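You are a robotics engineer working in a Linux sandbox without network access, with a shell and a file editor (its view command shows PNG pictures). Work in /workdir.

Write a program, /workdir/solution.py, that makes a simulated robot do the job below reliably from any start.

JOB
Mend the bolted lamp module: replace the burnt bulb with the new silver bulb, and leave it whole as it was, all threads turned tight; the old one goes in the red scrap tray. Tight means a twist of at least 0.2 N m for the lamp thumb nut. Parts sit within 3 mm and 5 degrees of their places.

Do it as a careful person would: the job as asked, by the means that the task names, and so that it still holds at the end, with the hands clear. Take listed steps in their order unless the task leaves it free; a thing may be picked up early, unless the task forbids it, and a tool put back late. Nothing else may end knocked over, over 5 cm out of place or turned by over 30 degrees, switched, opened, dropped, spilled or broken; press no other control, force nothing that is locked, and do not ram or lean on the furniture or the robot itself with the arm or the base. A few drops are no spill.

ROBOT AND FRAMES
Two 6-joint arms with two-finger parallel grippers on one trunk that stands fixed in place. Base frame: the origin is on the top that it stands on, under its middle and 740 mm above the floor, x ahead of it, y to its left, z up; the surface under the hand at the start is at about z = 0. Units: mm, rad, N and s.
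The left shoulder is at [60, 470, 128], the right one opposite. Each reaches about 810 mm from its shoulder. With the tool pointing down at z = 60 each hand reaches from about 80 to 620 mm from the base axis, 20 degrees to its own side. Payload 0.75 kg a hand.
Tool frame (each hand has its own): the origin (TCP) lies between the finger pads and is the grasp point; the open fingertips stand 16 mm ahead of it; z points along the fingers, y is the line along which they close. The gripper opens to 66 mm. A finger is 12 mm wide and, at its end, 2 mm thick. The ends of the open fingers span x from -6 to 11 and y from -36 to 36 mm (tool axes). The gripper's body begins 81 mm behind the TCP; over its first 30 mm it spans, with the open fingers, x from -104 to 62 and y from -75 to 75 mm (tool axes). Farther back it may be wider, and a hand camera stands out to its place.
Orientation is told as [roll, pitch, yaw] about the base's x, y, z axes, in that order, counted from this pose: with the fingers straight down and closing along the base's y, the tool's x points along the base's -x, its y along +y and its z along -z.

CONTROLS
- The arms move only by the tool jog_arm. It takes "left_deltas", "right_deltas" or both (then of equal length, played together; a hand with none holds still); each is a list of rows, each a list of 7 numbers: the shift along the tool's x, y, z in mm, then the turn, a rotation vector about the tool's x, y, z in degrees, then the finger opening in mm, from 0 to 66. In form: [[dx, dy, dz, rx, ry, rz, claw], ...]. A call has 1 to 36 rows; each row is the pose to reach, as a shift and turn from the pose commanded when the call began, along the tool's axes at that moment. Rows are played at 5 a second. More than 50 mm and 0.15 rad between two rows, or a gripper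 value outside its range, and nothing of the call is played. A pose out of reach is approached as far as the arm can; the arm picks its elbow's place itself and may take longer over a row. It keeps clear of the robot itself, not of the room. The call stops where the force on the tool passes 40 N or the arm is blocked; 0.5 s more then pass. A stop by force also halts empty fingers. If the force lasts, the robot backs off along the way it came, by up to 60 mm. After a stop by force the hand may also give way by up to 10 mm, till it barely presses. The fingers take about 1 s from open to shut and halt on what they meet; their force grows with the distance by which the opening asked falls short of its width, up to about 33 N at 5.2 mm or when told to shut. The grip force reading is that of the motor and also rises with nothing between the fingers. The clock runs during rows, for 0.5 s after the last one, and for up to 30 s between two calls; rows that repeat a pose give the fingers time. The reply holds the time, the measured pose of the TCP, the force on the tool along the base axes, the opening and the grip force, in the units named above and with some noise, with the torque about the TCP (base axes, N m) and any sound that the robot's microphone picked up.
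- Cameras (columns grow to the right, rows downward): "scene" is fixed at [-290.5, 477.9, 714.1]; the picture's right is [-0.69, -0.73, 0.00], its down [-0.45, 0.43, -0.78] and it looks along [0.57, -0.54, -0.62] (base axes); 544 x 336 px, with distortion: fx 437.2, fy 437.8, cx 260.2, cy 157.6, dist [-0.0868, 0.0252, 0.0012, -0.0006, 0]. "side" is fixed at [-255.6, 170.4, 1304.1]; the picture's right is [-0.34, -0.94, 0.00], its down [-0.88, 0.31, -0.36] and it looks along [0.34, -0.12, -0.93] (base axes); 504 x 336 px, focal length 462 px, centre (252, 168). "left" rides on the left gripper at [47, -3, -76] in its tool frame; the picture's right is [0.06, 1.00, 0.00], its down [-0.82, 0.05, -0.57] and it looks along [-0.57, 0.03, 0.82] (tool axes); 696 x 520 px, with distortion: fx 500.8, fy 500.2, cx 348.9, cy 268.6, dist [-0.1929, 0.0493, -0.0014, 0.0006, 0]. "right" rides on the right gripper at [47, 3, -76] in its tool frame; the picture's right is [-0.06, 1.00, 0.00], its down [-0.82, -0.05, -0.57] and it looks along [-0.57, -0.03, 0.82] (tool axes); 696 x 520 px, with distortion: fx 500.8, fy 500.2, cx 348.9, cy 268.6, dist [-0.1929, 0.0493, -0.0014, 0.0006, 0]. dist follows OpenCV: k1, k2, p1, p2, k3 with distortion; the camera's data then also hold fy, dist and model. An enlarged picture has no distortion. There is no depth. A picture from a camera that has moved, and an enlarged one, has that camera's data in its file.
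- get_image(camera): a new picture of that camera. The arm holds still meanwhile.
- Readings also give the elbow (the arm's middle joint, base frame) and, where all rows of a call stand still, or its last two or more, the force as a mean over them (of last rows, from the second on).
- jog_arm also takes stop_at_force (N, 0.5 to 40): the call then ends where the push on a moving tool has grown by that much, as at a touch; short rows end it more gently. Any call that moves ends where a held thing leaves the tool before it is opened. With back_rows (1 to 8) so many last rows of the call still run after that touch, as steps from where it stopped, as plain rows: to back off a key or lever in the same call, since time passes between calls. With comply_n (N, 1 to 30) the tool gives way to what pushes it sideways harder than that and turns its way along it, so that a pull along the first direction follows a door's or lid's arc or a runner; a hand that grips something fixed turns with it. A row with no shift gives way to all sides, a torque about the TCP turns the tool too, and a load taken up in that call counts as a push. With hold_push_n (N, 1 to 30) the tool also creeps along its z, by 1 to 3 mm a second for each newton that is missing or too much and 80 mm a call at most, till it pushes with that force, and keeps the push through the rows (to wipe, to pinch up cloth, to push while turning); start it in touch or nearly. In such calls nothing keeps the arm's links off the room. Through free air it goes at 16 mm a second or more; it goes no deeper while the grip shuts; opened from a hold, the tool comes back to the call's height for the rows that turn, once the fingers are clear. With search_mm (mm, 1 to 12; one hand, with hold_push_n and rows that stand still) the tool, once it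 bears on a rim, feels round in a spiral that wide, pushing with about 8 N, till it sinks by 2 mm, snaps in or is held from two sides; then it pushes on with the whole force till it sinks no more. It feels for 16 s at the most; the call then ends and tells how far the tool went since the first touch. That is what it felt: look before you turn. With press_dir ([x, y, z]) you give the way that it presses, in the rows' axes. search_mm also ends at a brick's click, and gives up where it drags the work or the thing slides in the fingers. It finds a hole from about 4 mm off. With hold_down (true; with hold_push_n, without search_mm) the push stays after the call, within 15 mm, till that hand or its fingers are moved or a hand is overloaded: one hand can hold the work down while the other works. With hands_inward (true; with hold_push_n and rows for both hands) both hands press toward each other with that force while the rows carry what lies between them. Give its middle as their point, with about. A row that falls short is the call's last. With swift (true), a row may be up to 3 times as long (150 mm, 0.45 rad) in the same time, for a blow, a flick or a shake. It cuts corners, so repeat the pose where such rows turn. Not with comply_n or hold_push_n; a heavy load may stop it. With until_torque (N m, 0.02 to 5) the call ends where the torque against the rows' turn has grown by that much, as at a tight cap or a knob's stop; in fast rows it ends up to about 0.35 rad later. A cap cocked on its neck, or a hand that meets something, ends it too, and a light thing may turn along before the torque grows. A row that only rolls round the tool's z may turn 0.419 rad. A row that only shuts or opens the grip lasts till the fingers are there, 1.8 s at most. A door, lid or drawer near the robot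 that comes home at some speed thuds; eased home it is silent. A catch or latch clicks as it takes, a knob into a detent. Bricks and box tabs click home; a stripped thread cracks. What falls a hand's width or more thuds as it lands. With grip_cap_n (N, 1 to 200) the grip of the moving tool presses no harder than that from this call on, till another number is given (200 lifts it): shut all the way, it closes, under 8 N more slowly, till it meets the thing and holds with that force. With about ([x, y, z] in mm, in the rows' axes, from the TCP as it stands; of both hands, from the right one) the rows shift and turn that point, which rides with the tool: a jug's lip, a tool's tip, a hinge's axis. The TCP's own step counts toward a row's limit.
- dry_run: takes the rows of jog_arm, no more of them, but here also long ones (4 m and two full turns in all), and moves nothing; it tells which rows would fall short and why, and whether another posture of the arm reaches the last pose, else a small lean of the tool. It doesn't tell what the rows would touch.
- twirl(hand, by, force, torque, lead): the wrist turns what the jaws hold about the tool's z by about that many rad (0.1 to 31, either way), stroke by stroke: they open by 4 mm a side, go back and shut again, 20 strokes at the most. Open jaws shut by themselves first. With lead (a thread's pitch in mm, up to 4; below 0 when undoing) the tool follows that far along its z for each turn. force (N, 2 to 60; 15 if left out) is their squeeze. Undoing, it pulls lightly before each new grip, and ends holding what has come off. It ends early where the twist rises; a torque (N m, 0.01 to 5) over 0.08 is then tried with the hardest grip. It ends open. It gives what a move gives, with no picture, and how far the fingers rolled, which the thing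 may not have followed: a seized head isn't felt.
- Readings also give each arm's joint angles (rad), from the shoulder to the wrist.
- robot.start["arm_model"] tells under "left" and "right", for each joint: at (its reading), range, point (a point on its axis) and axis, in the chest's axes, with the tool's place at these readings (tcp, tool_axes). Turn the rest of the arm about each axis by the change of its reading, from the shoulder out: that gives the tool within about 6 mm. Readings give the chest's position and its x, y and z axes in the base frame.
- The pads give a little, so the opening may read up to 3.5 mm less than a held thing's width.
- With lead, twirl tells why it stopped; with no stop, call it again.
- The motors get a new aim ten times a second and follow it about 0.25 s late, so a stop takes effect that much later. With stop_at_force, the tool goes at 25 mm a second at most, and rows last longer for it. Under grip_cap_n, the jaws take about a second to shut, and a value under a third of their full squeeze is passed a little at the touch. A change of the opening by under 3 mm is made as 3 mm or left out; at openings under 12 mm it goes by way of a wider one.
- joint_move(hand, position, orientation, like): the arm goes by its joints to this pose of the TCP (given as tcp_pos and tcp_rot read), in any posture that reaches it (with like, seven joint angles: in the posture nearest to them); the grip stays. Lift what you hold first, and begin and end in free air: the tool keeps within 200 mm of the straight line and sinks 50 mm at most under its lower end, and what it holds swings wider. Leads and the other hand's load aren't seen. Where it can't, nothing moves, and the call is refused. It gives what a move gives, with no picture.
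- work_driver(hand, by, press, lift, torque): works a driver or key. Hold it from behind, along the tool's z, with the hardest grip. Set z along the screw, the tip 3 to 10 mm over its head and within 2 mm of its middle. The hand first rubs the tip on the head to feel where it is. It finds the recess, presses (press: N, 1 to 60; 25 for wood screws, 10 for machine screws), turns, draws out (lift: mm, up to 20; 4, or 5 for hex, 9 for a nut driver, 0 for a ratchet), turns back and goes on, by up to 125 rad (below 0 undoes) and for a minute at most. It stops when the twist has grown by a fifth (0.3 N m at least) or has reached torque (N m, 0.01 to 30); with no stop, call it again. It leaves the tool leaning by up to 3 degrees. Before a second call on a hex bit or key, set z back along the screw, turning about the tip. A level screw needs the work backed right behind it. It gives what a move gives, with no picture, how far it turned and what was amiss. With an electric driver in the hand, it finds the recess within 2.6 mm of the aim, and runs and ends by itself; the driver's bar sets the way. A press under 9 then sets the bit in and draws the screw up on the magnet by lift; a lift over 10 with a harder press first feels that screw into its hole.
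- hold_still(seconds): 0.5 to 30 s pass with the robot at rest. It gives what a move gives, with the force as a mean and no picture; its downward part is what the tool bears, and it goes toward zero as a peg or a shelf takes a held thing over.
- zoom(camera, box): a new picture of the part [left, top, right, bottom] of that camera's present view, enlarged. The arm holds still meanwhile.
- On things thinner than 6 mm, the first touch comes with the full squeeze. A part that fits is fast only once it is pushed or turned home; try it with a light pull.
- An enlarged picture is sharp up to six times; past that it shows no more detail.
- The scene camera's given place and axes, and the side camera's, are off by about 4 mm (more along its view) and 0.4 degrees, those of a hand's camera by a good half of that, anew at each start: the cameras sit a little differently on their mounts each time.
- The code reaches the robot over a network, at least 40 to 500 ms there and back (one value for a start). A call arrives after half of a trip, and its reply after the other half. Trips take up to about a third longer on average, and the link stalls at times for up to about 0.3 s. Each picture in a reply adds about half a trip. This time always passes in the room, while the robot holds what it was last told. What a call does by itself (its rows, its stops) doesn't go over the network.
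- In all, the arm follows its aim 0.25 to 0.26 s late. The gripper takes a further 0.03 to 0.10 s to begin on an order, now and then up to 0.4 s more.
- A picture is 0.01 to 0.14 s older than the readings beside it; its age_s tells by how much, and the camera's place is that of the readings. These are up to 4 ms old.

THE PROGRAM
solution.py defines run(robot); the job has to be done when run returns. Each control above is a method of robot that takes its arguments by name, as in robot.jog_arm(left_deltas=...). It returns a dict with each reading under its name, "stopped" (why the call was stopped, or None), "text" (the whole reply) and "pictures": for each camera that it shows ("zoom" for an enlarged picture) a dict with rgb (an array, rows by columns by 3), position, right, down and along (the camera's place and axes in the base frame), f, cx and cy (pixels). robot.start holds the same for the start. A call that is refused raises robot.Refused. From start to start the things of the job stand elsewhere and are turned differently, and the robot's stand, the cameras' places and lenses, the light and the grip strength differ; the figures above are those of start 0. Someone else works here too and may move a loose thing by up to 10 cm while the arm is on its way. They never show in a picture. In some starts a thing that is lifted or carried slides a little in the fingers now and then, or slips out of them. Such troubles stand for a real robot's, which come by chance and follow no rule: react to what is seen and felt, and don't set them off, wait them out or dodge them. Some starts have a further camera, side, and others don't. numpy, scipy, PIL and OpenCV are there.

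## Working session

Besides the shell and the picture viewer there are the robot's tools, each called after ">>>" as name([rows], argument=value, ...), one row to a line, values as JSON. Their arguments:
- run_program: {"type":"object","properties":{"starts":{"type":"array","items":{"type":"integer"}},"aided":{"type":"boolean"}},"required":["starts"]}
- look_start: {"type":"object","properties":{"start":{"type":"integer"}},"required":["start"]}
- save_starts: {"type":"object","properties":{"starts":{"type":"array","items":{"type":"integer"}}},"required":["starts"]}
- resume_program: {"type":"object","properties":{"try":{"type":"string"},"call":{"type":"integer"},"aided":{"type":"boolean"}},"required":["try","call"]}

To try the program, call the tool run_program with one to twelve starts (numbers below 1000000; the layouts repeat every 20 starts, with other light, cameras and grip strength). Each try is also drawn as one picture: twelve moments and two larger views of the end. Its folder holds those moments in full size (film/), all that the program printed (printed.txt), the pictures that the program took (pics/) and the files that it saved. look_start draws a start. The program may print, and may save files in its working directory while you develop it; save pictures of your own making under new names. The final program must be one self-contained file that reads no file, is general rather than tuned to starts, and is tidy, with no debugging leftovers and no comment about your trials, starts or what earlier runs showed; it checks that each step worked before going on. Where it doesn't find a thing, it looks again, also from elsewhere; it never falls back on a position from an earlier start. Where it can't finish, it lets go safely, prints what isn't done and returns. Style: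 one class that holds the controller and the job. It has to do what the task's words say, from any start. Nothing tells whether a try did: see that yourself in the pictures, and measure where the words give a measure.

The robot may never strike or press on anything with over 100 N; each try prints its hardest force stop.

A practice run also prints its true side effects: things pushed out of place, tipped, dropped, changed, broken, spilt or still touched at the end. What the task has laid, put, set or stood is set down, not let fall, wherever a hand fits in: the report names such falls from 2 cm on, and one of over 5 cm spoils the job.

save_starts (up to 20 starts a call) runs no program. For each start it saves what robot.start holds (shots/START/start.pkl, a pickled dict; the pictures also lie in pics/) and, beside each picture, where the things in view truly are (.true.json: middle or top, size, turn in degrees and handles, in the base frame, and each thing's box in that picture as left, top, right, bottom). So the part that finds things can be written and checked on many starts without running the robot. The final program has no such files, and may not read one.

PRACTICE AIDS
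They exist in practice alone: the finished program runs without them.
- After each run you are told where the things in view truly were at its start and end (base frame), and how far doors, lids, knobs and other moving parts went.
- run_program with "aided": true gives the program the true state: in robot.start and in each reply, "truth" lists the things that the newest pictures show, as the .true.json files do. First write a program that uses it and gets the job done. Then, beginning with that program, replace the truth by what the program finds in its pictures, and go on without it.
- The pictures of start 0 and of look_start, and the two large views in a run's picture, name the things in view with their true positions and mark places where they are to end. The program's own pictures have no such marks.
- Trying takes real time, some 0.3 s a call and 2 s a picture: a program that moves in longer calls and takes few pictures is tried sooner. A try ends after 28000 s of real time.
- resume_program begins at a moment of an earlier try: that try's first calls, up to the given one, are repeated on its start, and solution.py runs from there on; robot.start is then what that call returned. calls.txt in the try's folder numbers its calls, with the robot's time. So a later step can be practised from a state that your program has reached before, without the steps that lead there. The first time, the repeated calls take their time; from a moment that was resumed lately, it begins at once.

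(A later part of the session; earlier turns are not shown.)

```bash
cd /workdir; grep -E "CHAOS| reach |set_down|free_place|SETBACK|checkpoint (put|inst|scr)| hold " runs/036_start605/out.txt | grep -v "is not where" | awk '/ hold /{h=$0; next} /free_place/{print "   "substr(h,index(h,"mine"))} {print}' | cut -c1-150 | sed -n '1,60p'; echo ...; grep -E "CHAOS| reach |set_down|free_place|SETBACK|checkpoint (put|inst|scr)" runs/036_start605/out.txt | grep -v "is not where"| tail -32 | cut -c1-150; sed -n 70,100p runs/036_start605/out.txt | cut -c1-170
```

```text
== checkpoint put_aside thumb nut call 26 t 77.1
 reach left thumb nut [160.36 152.91  92.7    0.    -0.   -15.  ] pitch 0
   mine [163.  149.4 111.6] yaw -2 lean 0.2 true [152.0, 138.0, 112.0] 69.0 2
  free_place 0.2s [ 120.  276.    0.   -0.   -0. -105.]
   !! CHAOS drop thumb nut [115.49 295.36 100.95]
== checkpoint put_aside thumb nut call 110 t 261.8
 reach left thumb nut [167.1  270.61  18.23 -15.67 -37.19 -23.  ] pitch 140
   mine [176.1 267.7 108.6] yaw -117 lean 179.0 true [162.0, 257.0, 108.0] -148.0 180
  free_place 0.5s [ 264.    348.     22.   -179.63  -11.57    0.  ]
 set_down [264. 348.  22.] lean 180 [262.42 355.74  18.59 -39.02  -7.67 -78.73]
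   !! SETBACK the arm cannot get there
== checkpoint put_aside thumb nut call 129 t 308.4
 reach left thumb nut [264.11 355.1   18.1  -54.61  -1.43 -88.96] pitch 125
   !! SETBACK the arm cannot get there
== checkpoint put_aside thumb nut call 131 t 314.6
 reach left thumb nut [ 265.81  354.91   18.11  -53.02   12.8  -103.9 ] pitch 125
   !! SETBACK the arm was stopped on its way
== checkpoint put_aside thumb nut call 134 t 321.7
 reach left thumb nut [ 266.7   356.35   17.59  -48.34   25.17 -117.87] pitch 125
   mine [261.7 346.2 108. ] yaw -173 lean 179.2 true [245.0, 338.0, 107.0] 158.0 179
  free_place 0.6s [252.   360.    12.68 -28.55 -91.09  58.11]
 set_down [252.   360.    12.68] lean 90 [247.12 358.19  22.08 -11.89  32.45  20.08]
== checkpoint put_aside thumb nut call 154 t 369.4
 reach left thumb nut [229.72 347.59  17.83  18.77 -51.8   19.92] pitch 35
   !! SETBACK the arm cannot get there
== checkpoint put_aside thumb nut call 158 t 381.7
 reach left thumb nut [233.31 349.5   19.55  12.19 -32.66  20.46] pitch 55
   !! SETBACK the arm cannot get there
== checkpoint put_aside thumb nut call 162 t 390.9
 reach left thumb nut [235.2  349.85  20.77   5.55 -15.03  20.28] pitch 75
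   mine [241.7 353.  110.9] yaw 20 lean 90.2 true [225.0, 345.0, 109.0] -68.0 90
  free_place 0.5s [252.   360.    12.7  -70.   -77.94 -90.73]
 set_down [252.  360.   12.7] lean 90 [ 255.75  378.     19.84  -15.21    3.21 -101.86]
== checkpoint put_aside thumb nut call 186 t 452.8
 reach left thumb nut [ 256.9   382.53   17.34  -53.55   11.55 -102.17] pitch 35
   mine [251.2 371.7 111.4] yaw 74 lean 89.2 true [234.0, 362.0, 110.0] 169.0 90
  free_place 0.3s [132. 324.   0.   0.   0.  90.]
 set_down [132. 324.   0.] lean 0 [136.89 322.78  23.28   8.62  33.42 -14.53]
== checkpoint put_aside thumb nut call 203 t 496.1
 reach left thumb nut [157.9   68.94  92.7    0.    -0.   -15.  ] pitch 0
   mine [156.7  66.4 111.8] yaw -2 lean 0.3 true [150.0, 56.0, 113.0] 69.0 2
  free_place 0.2s [ 120.  -24.    0.   -0.   -0. -105.]
 set_down [120. -24.   0.] lean 0 [121.1  -24.22  27.8    0.06   0.38 -13.93]
== checkpoint put_aside heat shield call 280 t 661.2
 reach left heat shield [159.13 110.93  83.     0.    -0.   -91.68] pitch 0
   mine [157.8 110.7 106.2] yaw -2 lean 0.3 true [149.0, 100.0, 107.0] -90.0 0
  free_place 0.3s [228. 360.   0.   0.   0.  90.]
   !! CHAOS drop heat shield [229.16 353.98  98.25]
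== checkpoint put_aside heat shield call 295 t 715.6
 reach left heat shield [221.16 335.97  22.62   0.    -0.   -16.19] pitch 0
   mine [214.7 311.4 107.7] yaw 74 lean 0.3 true [200.0, 302.0, 107.0] -15.0 0
  free_place 0.4s [228. 360.   0.   0.   0.  90.]
 set_down [228. 360.   0.] lean 0 [228.14 384.79  21.22  -0.1    0.35  -0.14]
== checkpoint put_aside spacer sleeve call 310 t 762.8
 reach left spacer sleeve [160.36 152.91  65.     0.    -0.    -0.  ] pitch 0
   mine [159.4 154.7 113.7] yaw -2 lean 1.0 true [150.0, 144.0, 114.0] -90.0 1
  free_place 0.3s [252. 144.   0.   0.   0. -75.]
   !! CHAOS drop spacer sleeve [233.8  144.69 103.01]
== checkpoint put_aside spacer sleeve call 336 t 841.9
 reach left spacer sleeve [236.86 120.58  21.04  -5.5   -7.27 -37.12] pitch 95
...
 reach left new bulb [208.83 249.16  55.     0.    -0.   -15.  ] pitch 0
== checkpoint install bulb clamp call 541 t 1456.7
 reach left bulb clamp [359.91 420.16  20.39  -0.03  -8.    -0.24] pitch 8
== checkpoint install spacer sleeve call 569 t 1514.9
 reach left spacer sleeve [189.05 -48.3   32.     0.    -0.   -15.  ] pitch 0
== checkpoint install spacer sleeve call 584 t 1572.2
 reach right spacer sleeve [214.06 -41.34  19.02  -9.15 -22.72 -21.95] pitch 70
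  free_place 0.4s [192.   -48.     2.07 -11.12 -11.56 -14.9 ]
 set_down [192.   -48.     2.07] lean 16 [194.25 -50.81  32.55  41.25  33.   -51.91]
 reach right spacer sleeve [193.06 -48.28  32.     0.    -0.    15.  ] pitch 0
== checkpoint install spacer sleeve call 634 t 1676.9
 reach left spacer sleeve [254.34 143.6   32.     0.    -0.    45.  ] pitch 0
== checkpoint install heat shield call 661 t 1733.7
 reach left heat shield [228.57 358.82  18.81   0.    -0.     0.31] pitch 0
== checkpoint install thumb nut call 687 t 1785.9
 reach left thumb nut [120.1  -24.82  25.     0.    -0.   -15.  ] pitch 0
== checkpoint install thumb nut call 693 t 1800.4
 reach right thumb nut [ 93.64 -46.86  14.75   6.44  44.36  -7.82] pitch 135
  free_place 1.3s [144.   -48.    12.7   10.72  90.21 -23.51]
 set_down [144.  -48.   12.7] lean 90 [149.05 -49.88  18.57 -16.82 -41.76 -21.56]
   !! SETBACK the arm cannot get there
== checkpoint install thumb nut call 706 t 1840.0
  free_place 1.8s [132.   -36.    22.    21.74 178.68  -0.  ]
 set_down [132. -36.  22.] lean 180 [137.27 -38.15  15.51  16.93  41.64 -21.71]
== checkpoint install thumb nut call 720 t 1883.0
 reach right thumb nut [136.68 -38.17  14.71  12.73  43.55 -16.43] pitch 135
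  free_place 1.5s [144.   -48.    22.    13.68 179.48  -0.  ]
 set_down [144. -48.  22.] lean 180 [148.43 -48.86  15.16   9.29  43.44 -11.22]
== checkpoint install thumb nut call 742 t 1950.1
 reach right thumb nut [148.76 -49.95  14.73   8.    44.79 -10.53] pitch 135
    place = self.free_place(arm)
    wrap('free_place',lambda m,r,s,*a: print(f'  free_place {_time.process_time()-s:.1f}s',unnudge(r)),lambda *a:_time.process_time())
  [21] module 0.51/480 [ 0.2   1.36 -0.38  0.35  0.75 -0.71]
 set_down [264. 348.  22.] lean 180 [262.42 355.74  18.59 -39.02  -7.67 -78.73]
  [22] hold 0.77/153 wide 0.77/153 [-0.08  0.    0.14  0.03  0.27 -0.03] mine [263.4 347.8  23. ] yaw -172 lean 179.6 true [243.0, 338.0, 21.0] 157.0 180
  [22] module 0.00/0 no
   !! call 126 left hand out of reach, approached as far as the arm can: row 5 (row 5: the arm would meet the robot's body; short by 5.0 mm and 0.0 rad)
  touch [-0.16 -0.5  -5.51 -0.38  0.37 -0.44] [0.0, 0.8, 6.4]
   !! call 128 left hand out of reach, approached as far as the arm can: row 3 (row 3: the arm would meet the robot's body; short by 14.0 mm and 0.0 rad)
  touch [-4.49 -0.08 -4.41 -0.17  1.03  0.12] [0.0, 0.6, -0.9]
   !! SETBACK the arm cannot get there
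== checkpoint put_aside thumb nut call 129 t 308.4
  plan 0.2s left
 reach left thumb nut [264.11 355.1   18.1  -54.61  -1.43 -88.96] pitch 125
   !! call 130 left hand out of reach, approached as far as the arm can: row 13 (row 13: the arm would meet the robot's body; short by 15.0 mm and 0.0 rad)
  touch [ 0.6   2.53  4.15  0.66 -0.76 -0.27] [0.4, 2.5, -4.2]
   !! SETBACK the arm cannot get there
== checkpoint put_aside thumb nut call 131 t 314.6
  plan 0.2s left
 reach left thumb nut [ 265.81  354.91   18.11  -53.02   12.8  -103.9 ] pitch 125
  [23] module 0.57/581 [-2.04 -1.14  0.64  0.22  0.39 -0.51]
  [23] locate thumb nut True 0.72/163 [-2.12 -0.88 -2.85 -0.07 -0.12 -0.41] mine [262.2 347.7  12.6] yaw -173 lean 179.4 true [244.0, 338.0, 11.0] 158.0 180
   !! call 134 stopped: stopped in row 8 (left hand): the force on the tool passed its limit at 52 N (the readings are from after the stop); the commanded pose is now the
   !! SETBACK the arm was stopped on its way
== checkpoint put_aside thumb nut call 134 t 321.7
  plan 0.4s left
 reach left thumb nut [ 266.7   356.35   17.59  -48.34   25.17 -117.87] pitch 125
  [24] module 0.55/1167 [-1.78 -1.17 -0.3   0.26  0.26 -0.32]
  [24] locate thumb nut True 0.70/165 [-1.25 -1.19 -0.61 -0.11  0.03 -0.27] mine [260.9 346.5  12. ] yaw -173 lean 179.5 true [244.0, 338.0, 11.0] 158.0 180
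  [25] module 0.56/918 [-0.13  0.01 -0.24  0.08  0.15 -0.14]
  [25] locate thumb nut True 0.57/155 [ 0.13 -0.14  0.04  0.14  0.09  0.03] mine [261.  346.4  12.1] yaw -173 lean 179.5 true [244.0, 338.0, 11.0] 158.0 180
  touch [-0.3  -0.06  2.   -0.02 -0.47  0.15] [4.9, 0.6, -2.4]
  [26] hold 0.68/135 wide 0.68/135 [ 0.09  0.08  0.15  0.02  0.44 -0.03] mine [261.7 346.2 108. ] yaw -173 lean 179.2 true [245.0, 338.0, 107.0] 158.0 179
```

```bash
cd /workdir && ls dev && wc -l dev/vis.py dev/models.py dev/ctl.py && cat dev/build.sh && sed -n 1,330p dev/ctl.py
```

```text
an1.py
an2.py
an3.py
an4.py
an5.py
an6.py
an7.py
ba.pkl
ba.py
ba0.py
base.py
bav.py
build.sh
chaos.py
cov.py
ctl.py
dbg.py
devlib.py
e1.py
e10.py
e11.py
e12.py
e13.py
e14.py
e15.py
e16.py
e17.py
e18.py
e19.py
e2.py
e20.py
e21.py
e22.py
e23.py
e24.py
e3.py
e4.py
e5.py
e6.py
e7.py
e8.py
e9.py
ed.py
grid.py
kin.py
lg.py
miss.sh
models.py
mont.py
off.py
old
part1.txt
pm.py
poses4.pkl
rc.sh
rs.sh
sm.py
t1.py
t10.py
t10s.py
t11.py
t12.py
t13.py
t14.py
t15.py
t16.py
t17.py
t18.py
t19.py
t2.py
t20.py
t21.py
t22.py
t23.py
t3.py
t4.py
t5.py
t6.py
t7.py
t8.py
t9.py
vis.py
  423 dev/vis.py
   83 dev/models.py
 1248 dev/ctl.py
 1754 total
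#!/bin/bash
cd /workdir; cat dev/vis.py dev/models.py dev/ctl.py "$@" | grep -v -E '^from (vis|models|ctl) import' > solution.py; python3 -m py_compile solution.py
from vis import *
from models import *


def thing(name, body, height, reach, period, width=0, opening=0, pinches=(), tipping=0, seat=(0, 0, 0), ledges=()):
    """A loose thing, and what is known of it.

    reach: its radius; period: the turn that leaves it the same (0 if round); width, opening: how wide it is where it
    is gripped and how wide the fingers come; pinches: the heights at which they may grip, the best first; tipping: the
    lean from which it falls back on its foot; seat: its place in the module; ledges: where it may catch on its way in.
    """
    return SimpleNamespace(name=name, body=body, height=height, reach=reach, period=period, width=width,
                           opening=opening, pinches=pinches, tipping=tipping, seat=pose(seat), ledges=ledges, pose=None,
                           lost=False, askew=False, fell=False, palette=np.zeros((TINTS, TINTS)), attempts=[])


# ---------------------------------------------------------------- planning

JOINTS = [0, 1, 3, 4, 5, 6]             # the six of the seven listed joints that move
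JERK = np.array([0.1, 0.08, 0.2, 0.15, 0.18, 0.18])         # how far each joint may miss a small step
OPEN, SHUT = 66.0, 0.0
SHORT = 'out of reach'                  # the robot's words for a move that fell short
PAD = 8.0                               # how far the middle of the pads lies ahead of the TCP
FINGERTIP = 16.0                        # and how far the fingertips do
CRUISE = 99.0                           # the height at which things and fingertips clear the module
THREAD = 6.2                            # how far a nut goes down from the start of its thread
TIGHT = 0.31                            # N m: the 0.2 that the job asks for and a margin for the reading
BEARABLE = 6000.0                       # the highest cost of a plan that is still carried out
LOCAL_SPREAD = np.array([0.8, 0.8, 0.8, 0.3, 0.3, 0.3])     # the part of the tool's error that changes with posture
PLAY = np.array([0.7, 0.7, 0.7, 0.5, 0.5, 0.5])             # how far the parts may sit off their places in the module
LEANING = ((0, 0, 0), (105, 0, 300), (400, 0, 0))           # an obstacle is taken to lean back, as the leaflet does
CELL = 4.0
TABLE = np.stack(np.meshgrid(np.arange(0, 600, CELL), np.arange(-540, 540, CELL), 0.0, indexing='ij'), -1)[:, :, 0]
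SWEEP = np.array(list(product(range(0, 391, 130), range(-390, 391, 130), [10])))    # where lost things are looked for


def disc(radius):
    return cv2.getStructuringElement(cv2.MORPH_ELLIPSE, (2 * round(radius / CELL) + 1,) * 2)


def count_around(cells, kernel):
    return cv2.filter2D(np.float32(cells), -1, np.float32(kernel), borderType=cv2.BORDER_CONSTANT)


def table_distance(bodies):
    """About how far each cell of the table is from the bodies."""
    return distance(TABLE.reshape(-1, 3) + (0, 0, 2), bodies).reshape(TABLE.shape[:2])


def crowding(points, bodies, wanted=8.0):
    """A cost for points that have less room than wanted round the bodies; a high one for those that touch them."""
    room = distance(points, bodies) if bodies else np.inf
    return (np.maximum(wanted - room, 0) ** 2 + 100 * np.maximum(1.5 - room, 0) ** 2).sum()


def cheapest(options, extra, limit=BEARABLE):
    """The best of the (cost, option) pairs once extra(option, the most it may cost) is added; or (limit, None)."""
    best = limit, None
    for cost, option in sorted(options, key=lambda pair: pair[0]):
        if cost >= best[0]:
            break
        cost += extra(option, best[0] - cost)
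        if cost < best[0]:
            best = cost, option
    return best


def aloft(tool, part=None, hold=None):
    """The tool's pose, raised if need be, so that the hand and what it holds clear the module."""
    low = carry(tool, hand_points(OPEN))[:, 2].min()
    return raised(tool, max(0, CRUISE - (min(low, lowest(part.body, tool @ hold)) if part else low)))


def middle_of(part):
    return carry(part.pose, (0, 0, part.height / 2))


def footing(part):
    """The part's pose, without a lean that is too small to be sure of, and not below the table."""
    T = levelled(part.pose) if stands(part.pose) else part.pose
    return raised(T, max(0, -lowest(part.body, T)))


def in_the_way(picture, bodies):
    """The fingers, what they hold and these bodies, in the frame of the camera that took the picture."""
    return picture['hand'] + [(body, picture['view'] @ T) for body, T in bodies]


def inside(picture, match):
    """Points within the matched outline that the hand does not hide."""
    points = 0.7 * match.points + 0.3 * match.points.mean(0)
    return points[~hidden(points, picture['hand'], 1.0)]


def likeness(picture, part, points):
    """How much more (0 to 1) the colours at these points are like the part's than like the rest of the picture's."""
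    if 'palette' not in picture:
        picture['palette'] = palette(picture, RAYS[::2, ::2].reshape(-1, 3) * 900)
    own = part.palette / part.palette.sum() if part.palette.any() else 5 * picture['palette']
    return (own / (own + picture['palette'] + 1e-4))[tints(picture, points)] ** 2


def evidence(picture, part, match):
    """How much a match speaks for the part being there, by its colours and by the edges that nothing else explains."""
    if match.score < 0.42:
        return 0.0
    pixels, normals = picture['known']
    apart = match.pixels[:, None] - pixels
    explained = ((np.abs((apart * normals).sum(2)) < 2) & (np.abs(apart).max(2) < 7)
                 & (np.abs(match.normals @ normals.T) > 0.97)).any(1)
    edges, alike = match.found[~explained], likeness(picture, part, inside(picture, match))
    return (edges - 0.3).sum() / np.sqrt(len(edges) + 1) * min(1, 0.3 + alike.sum() / (len(alike) + 1))


def attitudes(part):
    """A grid of the turns that a thing may have come to rest in."""
    leans = [0] if part.body is TRAY else range(0, 91 if part.body is SLEEVE else 181, 18)
    return [rot('zyz', (spin - heading, lean, heading)) for lean in leans
            for heading in np.linspace(0, 360, max(1, round(20 * np.sin(np.radians(lean)))), endpoint=False)
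            for spin in np.arange(0, part.period or 1, 500 / part.reach)]


def holds(part, straight):
    """The ways to hold the part as it lies: (a cost, its pose in the tool's frame). The straighter, the cheaper."""
    T = footing(part)
    if stands(T):
        level, pitches, grips = -yaw_of(T), [0] if straight else range(-40, 41, 8), [(part.pinches[0], 0)]
    else:
        level, pitches = np.degrees(np.arctan2(T[2, 1], T[2, 0])), range(-180, 180, 5)
        grips = product(part.pinches, (0, 4))
    spins = (-90, 90) if part.period == 180 else level + np.arange(0, 360, 15)
    ways = [(10 * (abs(pitch) + shallow + part.pinches[0] - pinch),
             upright((0, 0, pinch), spin, pitch) @ pose((0, 0, -shallow)))
            for (pinch, shallow), spin, pitch in product(grips, spins, pitches)]
    if part.body is SLEEVE and not stands(T):
        ways += [(cost, END_FOR_END @ pose(turn=rot('z', -2 * level)) @ pads) for cost, pads in ways]
    if part.period == 180:
        ways += [(1000 + 10 * (abs(pitch) + roll),
                  pose((side * TAB, 0, part.height - 1), rot('y', side * roll)) @ upright((0, 0, 0), spin, pitch))
                 for side, roll, spin, pitch in product((-1, 1), (0, 10, 20), spins, range(-24, 25, 8))]
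    for cost, pads in ways:
        if (T @ pads)[2, 2] < -0.57 and abs((T @ pads)[2, 1]) < 0.6:
            yield cost + 300 * abs((T @ pads)[2, 1]), pose((0, 0, PAD)) @ inv(pads)


def by_tab(hold):
    """Whether a plate is held by one tab only, as it is where there is no room to reach round both."""
    return abs(hold[1, 3]) > TAB / 2


def next_holds(hold, place):
    """The holds that may have to follow this one at the place: round both tabs, or steeper to stand a lying part up."""
    if lean_of(place) < 85:
        return [shifted(hold, (0, -hold[1, 3], 0))] * bool(by_tab(hold))
    pads, pitch = pose((0, 0, PAD)), np.degrees(np.arctan2(hold[0, 2], -hold[2, 2]))
    steeper = pitch - np.copysign(lean_of(place) - 45, pitch)
    return [pads @ pose(turn=rot('yz', (steeper, spin))) @ inv(pads) @ hold for spin in (0, 180)]


def width_in(part, hold):
    return 2 if by_tab(hold) else part.width


def opening_for(part, hold):
    return 16 if by_tab(hold) else part.opening


def stand_off(tool):
    """The tool's pose drawn back along its fingers, to where it sees what lies between them from clear above."""
    return tool @ pose((0, 0, -np.clip(CRUISE + 25 - tool[2, 3], 45, 100 * tool[2, 2] ** 2 + 20)))


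class Setback(Exception):
    """A step went wrong in a way that may be put right."""


class LampMender:
    def __init__(self, robot):
        self.robot = robot
        self.reading = dict(robot.start)
        self.arms = [self.new_arm(side) for side in ('left', 'right')]
        self.nuts = [thing('thumb nut', NUT, 22, 13, 0, 25.4, 40, (17, 13), 16, (0, y, 67.7), STUD_LEDGES[:1])
                     for y in STUDS]
        self.shield = thing('heat shield', SHIELD, 15, 59, 180, 52, OPEN, (10, 5, 1.5), 80, (0, 0, 65), STUD_LEDGES)
        self.sleeves = [thing('spacer sleeve', SLEEVE, 32, 8, 0, 15, 32, (24,), 16, (0, y, 33), STUD_LEDGES)
                        for y in STUDS]
        self.clamp = thing('bulb clamp', CLAMP, 17, 59, 180, 52, OPEN, (12, 7, 2), 80, (0, 0, 30), STUD_LEDGES)
        self.old_bulb = thing('burnt bulb', BULB, 58, 35, 90, 17, 36, (47,), 32, (0, 0, 24), (30,))
        self.new_bulb = thing('new bulb', BULB, 58, 35, 90, 17, 36, (47,), 32, (0, 0, 24), (30,))
        self.tray = thing('scrap tray', TRAY, 35, 92, 90)
        self.cover = [self.clamp, *self.sleeves, self.shield, *self.nuts]
        self.things = [self.old_bulb, *self.cover, self.new_bulb, self.tray]
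        self.module = None
        self.bare = np.zeros(TABLE.shape[:2], bool)
        self.seen = np.zeros(TABLE.shape[:2], bool)
        self.obstacles = []
        self.idle_twists = []

    # ------------------------------------------------------------ arms and readings

    def new_arm(self, side):
        model, chest = self.reading['arm_model'][side], np.array(self.reading['chest position'])
        axes = np.array(model['axis'])[JOINTS]
        arm = SimpleNamespace(
            side=side, sign=1 if side == 'left' else -1, at=np.degrees(model['at'])[JOINTS],
            limits=np.degrees(model['range'])[JOINTS], pivots=np.array(model['point'])[JOINTS] + chest,
            axes=axes / np.linalg.norm(axes, axis=1)[:, None],
            zero=pose(model['tcp'] + chest, Rotation.from_matrix(np.transpose(model['tool_axes'])).as_matrix()),
            error=np.zeros(15), doubt=np.diag(np.r_[4, 1.5, 2, 2.5, 2.5, 3, 30, 20, 2, LOCAL_SPREAD] ** 2),
            table_colour=np.ones(3), grip=OPEN, q=None, held=None, hold=None, resting=False, placed=False, barred=[])
        self.read_arm(arm)
        sag, play = self.give(arm, arm.q)
        arm.aim = self.forward(arm, arm.q + sag + play * (0, 0.8, 0, 0, 0, 0))[0]
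        picture = self.reading['pictures'][side]
        arm.mount = inv(self.forward(arm, arm.q)[0]) @ camera_pose(picture)
        match = search(picture, [(fingers(OPEN), pose())], inv(arm.mount),
                       lattice((9, 6, 10, 0, 0, 0), (0.5, 0.5, 1, 1, 1, 1)), (4, 4, 4, 0.25, 0.25, 0.25))
        arm.mount = inv(match.move) @ arm.mount
        return arm

    @staticmethod
    def forward(arm, q):
        """The tool's pose at joint angles q (degrees), and its shift and turn per degree of each joint."""
        turns = Rotation.from_rotvec(arm.axes * (q - arm.at)[:, None], degrees=True).as_matrix()
        T, pivots, axes = np.eye(4), [], []
        for pivot, axis, turn in zip(arm.pivots, arm.axes, turns):
            pivots.append(carry(T, pivot))
            axes.append(T[:3, :3] @ axis)
            T = T @ pose(pivot - turn @ pivot, turn)
        T = T @ arm.zero
        return T, np.vstack([np.radians(np.cross(axes, T[:3, 3] - pivots)).T, np.transpose(axes)])

    def read_arm(self, arm):
        q = np.degrees(self.reading[arm.side + '_joint angles'])[JOINTS]
        read = pose(self.reading[arm.side + '_tcp_pos'],
                    Rotation.from_euler('xyz', self.reading[arm.side + '_tcp_rot']).as_matrix() @ DOWN)
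        T, jacobian = self.forward(arm, q)
        weight = np.array([0.05] * 3 + [0.02] * 3) ** -2
        q = q + np.linalg.solve(jacobian.T * weight @ jacobian + 0.02 ** -2 * np.eye(6),
                                jacobian.T * weight @ difference(T, read))
        if arm.q is not None:
            keep = np.r_[np.ones(9), np.full(6, np.exp(-np.abs(q - arm.q).sum() / 60))]
            fresh = (1 - keep ** 2) * np.r_[np.zeros(9), LOCAL_SPREAD ** 2]
            arm.error, arm.doubt = arm.error * keep, arm.doubt * np.outer(keep, keep) + np.diag(fresh)
        arm.q, arm.gap = q, self.reading[arm.side + '_finger_gap']

    def call(self, name, **arguments):
        try:
            reply = getattr(self.robot, name)(**arguments)
        except self.robot.Refused as refusal:
            raise Setback(f'the robot refused a call: {refusal}') from refusal
        if 'time' in reply:
            self.reading.update(reply)
            for arm in self.arms:
                self.read_arm(arm)
        return reply

    def tool(self, arm):
        """Where the tool truly is."""
        return shifted(self.forward(arm, arm.q + arm.error[:6])[0], arm.error[9:] + np.r_[arm.error[6:9], 0, 0, 0])

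    def camera(self, arm):
        return self.tool(arm) @ arm.mount

    def joints_for(self, arm, goal, q):
        """The joint readings, next to q, at which the tool truly is at the goal; None if there are none."""
        goal = shifted(goal, -arm.error[9:] - np.r_[arm.error[6:9], 0, 0, 0])
        for _ in range(30):
            T, jacobian = self.forward(arm, q + arm.error[:6])
            miss = difference(T, goal)
            if np.abs(miss).max() < 0.005:
                return q
            step = np.linalg.solve(jacobian.T @ jacobian + 1e-4 * np.eye(6), jacobian.T @ miss)
            q = q + step * min(1, 25 / np.abs(step).max())
        return None

    def reaches(self, arm, goal):
        """Whether the arm gets to the goal with its elbow and wrist still bent and no joint near its end."""
        wrist = carry(goal @ inv(arm.zero), arm.pivots[4])
        if not 150 < np.linalg.norm(wrist - arm.pivots[1] - arm.error[6:9]) < 610 or abs(stance(goal)[5]) > 125:
            return False
        if any(np.abs(difference(T, goal)).max() < 15 for T in arm.barred):
            return False
        q = self.joints_for(arm, goal, np.r_[60, 10, 80, 0, 90, 60 + arm.sign * stance(goal)[5]])
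        return (q is not None and q[2] > 38 and q[4] > 15 and abs(q[3]) < 110
                and (q > arm.limits[:, 0] + 3).all() and (q < arm.limits[:, 1] - 3).all())

    @staticmethod
    def stretch(arm, place):
        return np.linalg.norm(place[..., :2] - arm.pivots[0, :2], axis=-1)

    def learn_error(self, arm, seen, noise):
        """Kalman step on the joints' offsets, the base's shift and a local remainder, from a seen tool pose."""
        effect = np.c_[self.forward(arm, arm.q + arm.error[:6])[1], np.eye(6)[:, :3], np.eye(6)]
        gain = arm.doubt @ effect.T @ np.linalg.inv(effect @ arm.doubt @ effect.T + noise)
        before = arm.error
        for _ in range(3):
            arm.error = before + gain @ (difference(self.tool(arm), seen) + effect @ (arm.error - before))
        arm.doubt = arm.doubt - gain @ effect @ arm.doubt + np.diag(np.r_[np.zeros(9), 0.1 * LOCAL_SPREAD ** 2])

    # ------------------------------------------------------------ motion

    def give(self, arm, q):
        """Per joint (degrees): how far gravity holds it off its command, and how far friction does."""
        lever = self.forward(arm, q)[1][2]
        return (np.array([0, 0.164, 0.066, 0, 0, 0]) * lever,
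                np.array([0.18, 0.17 + 0.115 * abs(lever[1]), 0.46, 0.2, 0.26, 0.24]))

    def play_rows(self, arm, aims, grips, **options):
        """Send the aims (poses as the robot reads them). Returns why the robot stopped or fell short, if it did."""
        arm.grip, stopped = grips[-1], ''
        for k in range(0, len(aims), 36):
            rows = [[*map(float, unnudge(inv(arm.aim) @ aim)), float(grip)]
                    for aim, grip in zip(aims[k:k + 36], grips[k:k + 36])]
            before = self.tool(arm)
            reply = self.call('jog_arm', **{arm.side + '_deltas': rows}, **options)
            stopped = reply['stopped'] or (SHORT if SHORT in reply['text'] else '')
            arm.aim = aims[k:k + 36][-1]
            if stopped:
                arm.aim = self.forward(arm, arm.q + self.give(arm, arm.q)[0])[0]
            if arm.held and (arm.gap < width_in(arm.held, arm.hold) - 6 or 'left the tool' in stopped):
                part, arm.held = arm.held, None
                part.pose, part.fell = (self.tool(arm) if stopped else before) @ arm.hold, True
                self.miss(part)
            if stopped:
                break
        return stopped

    def jaws(self, arm, opening):
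        self.play_rows(arm, [arm.aim] * 2, [opening] * 2)
```

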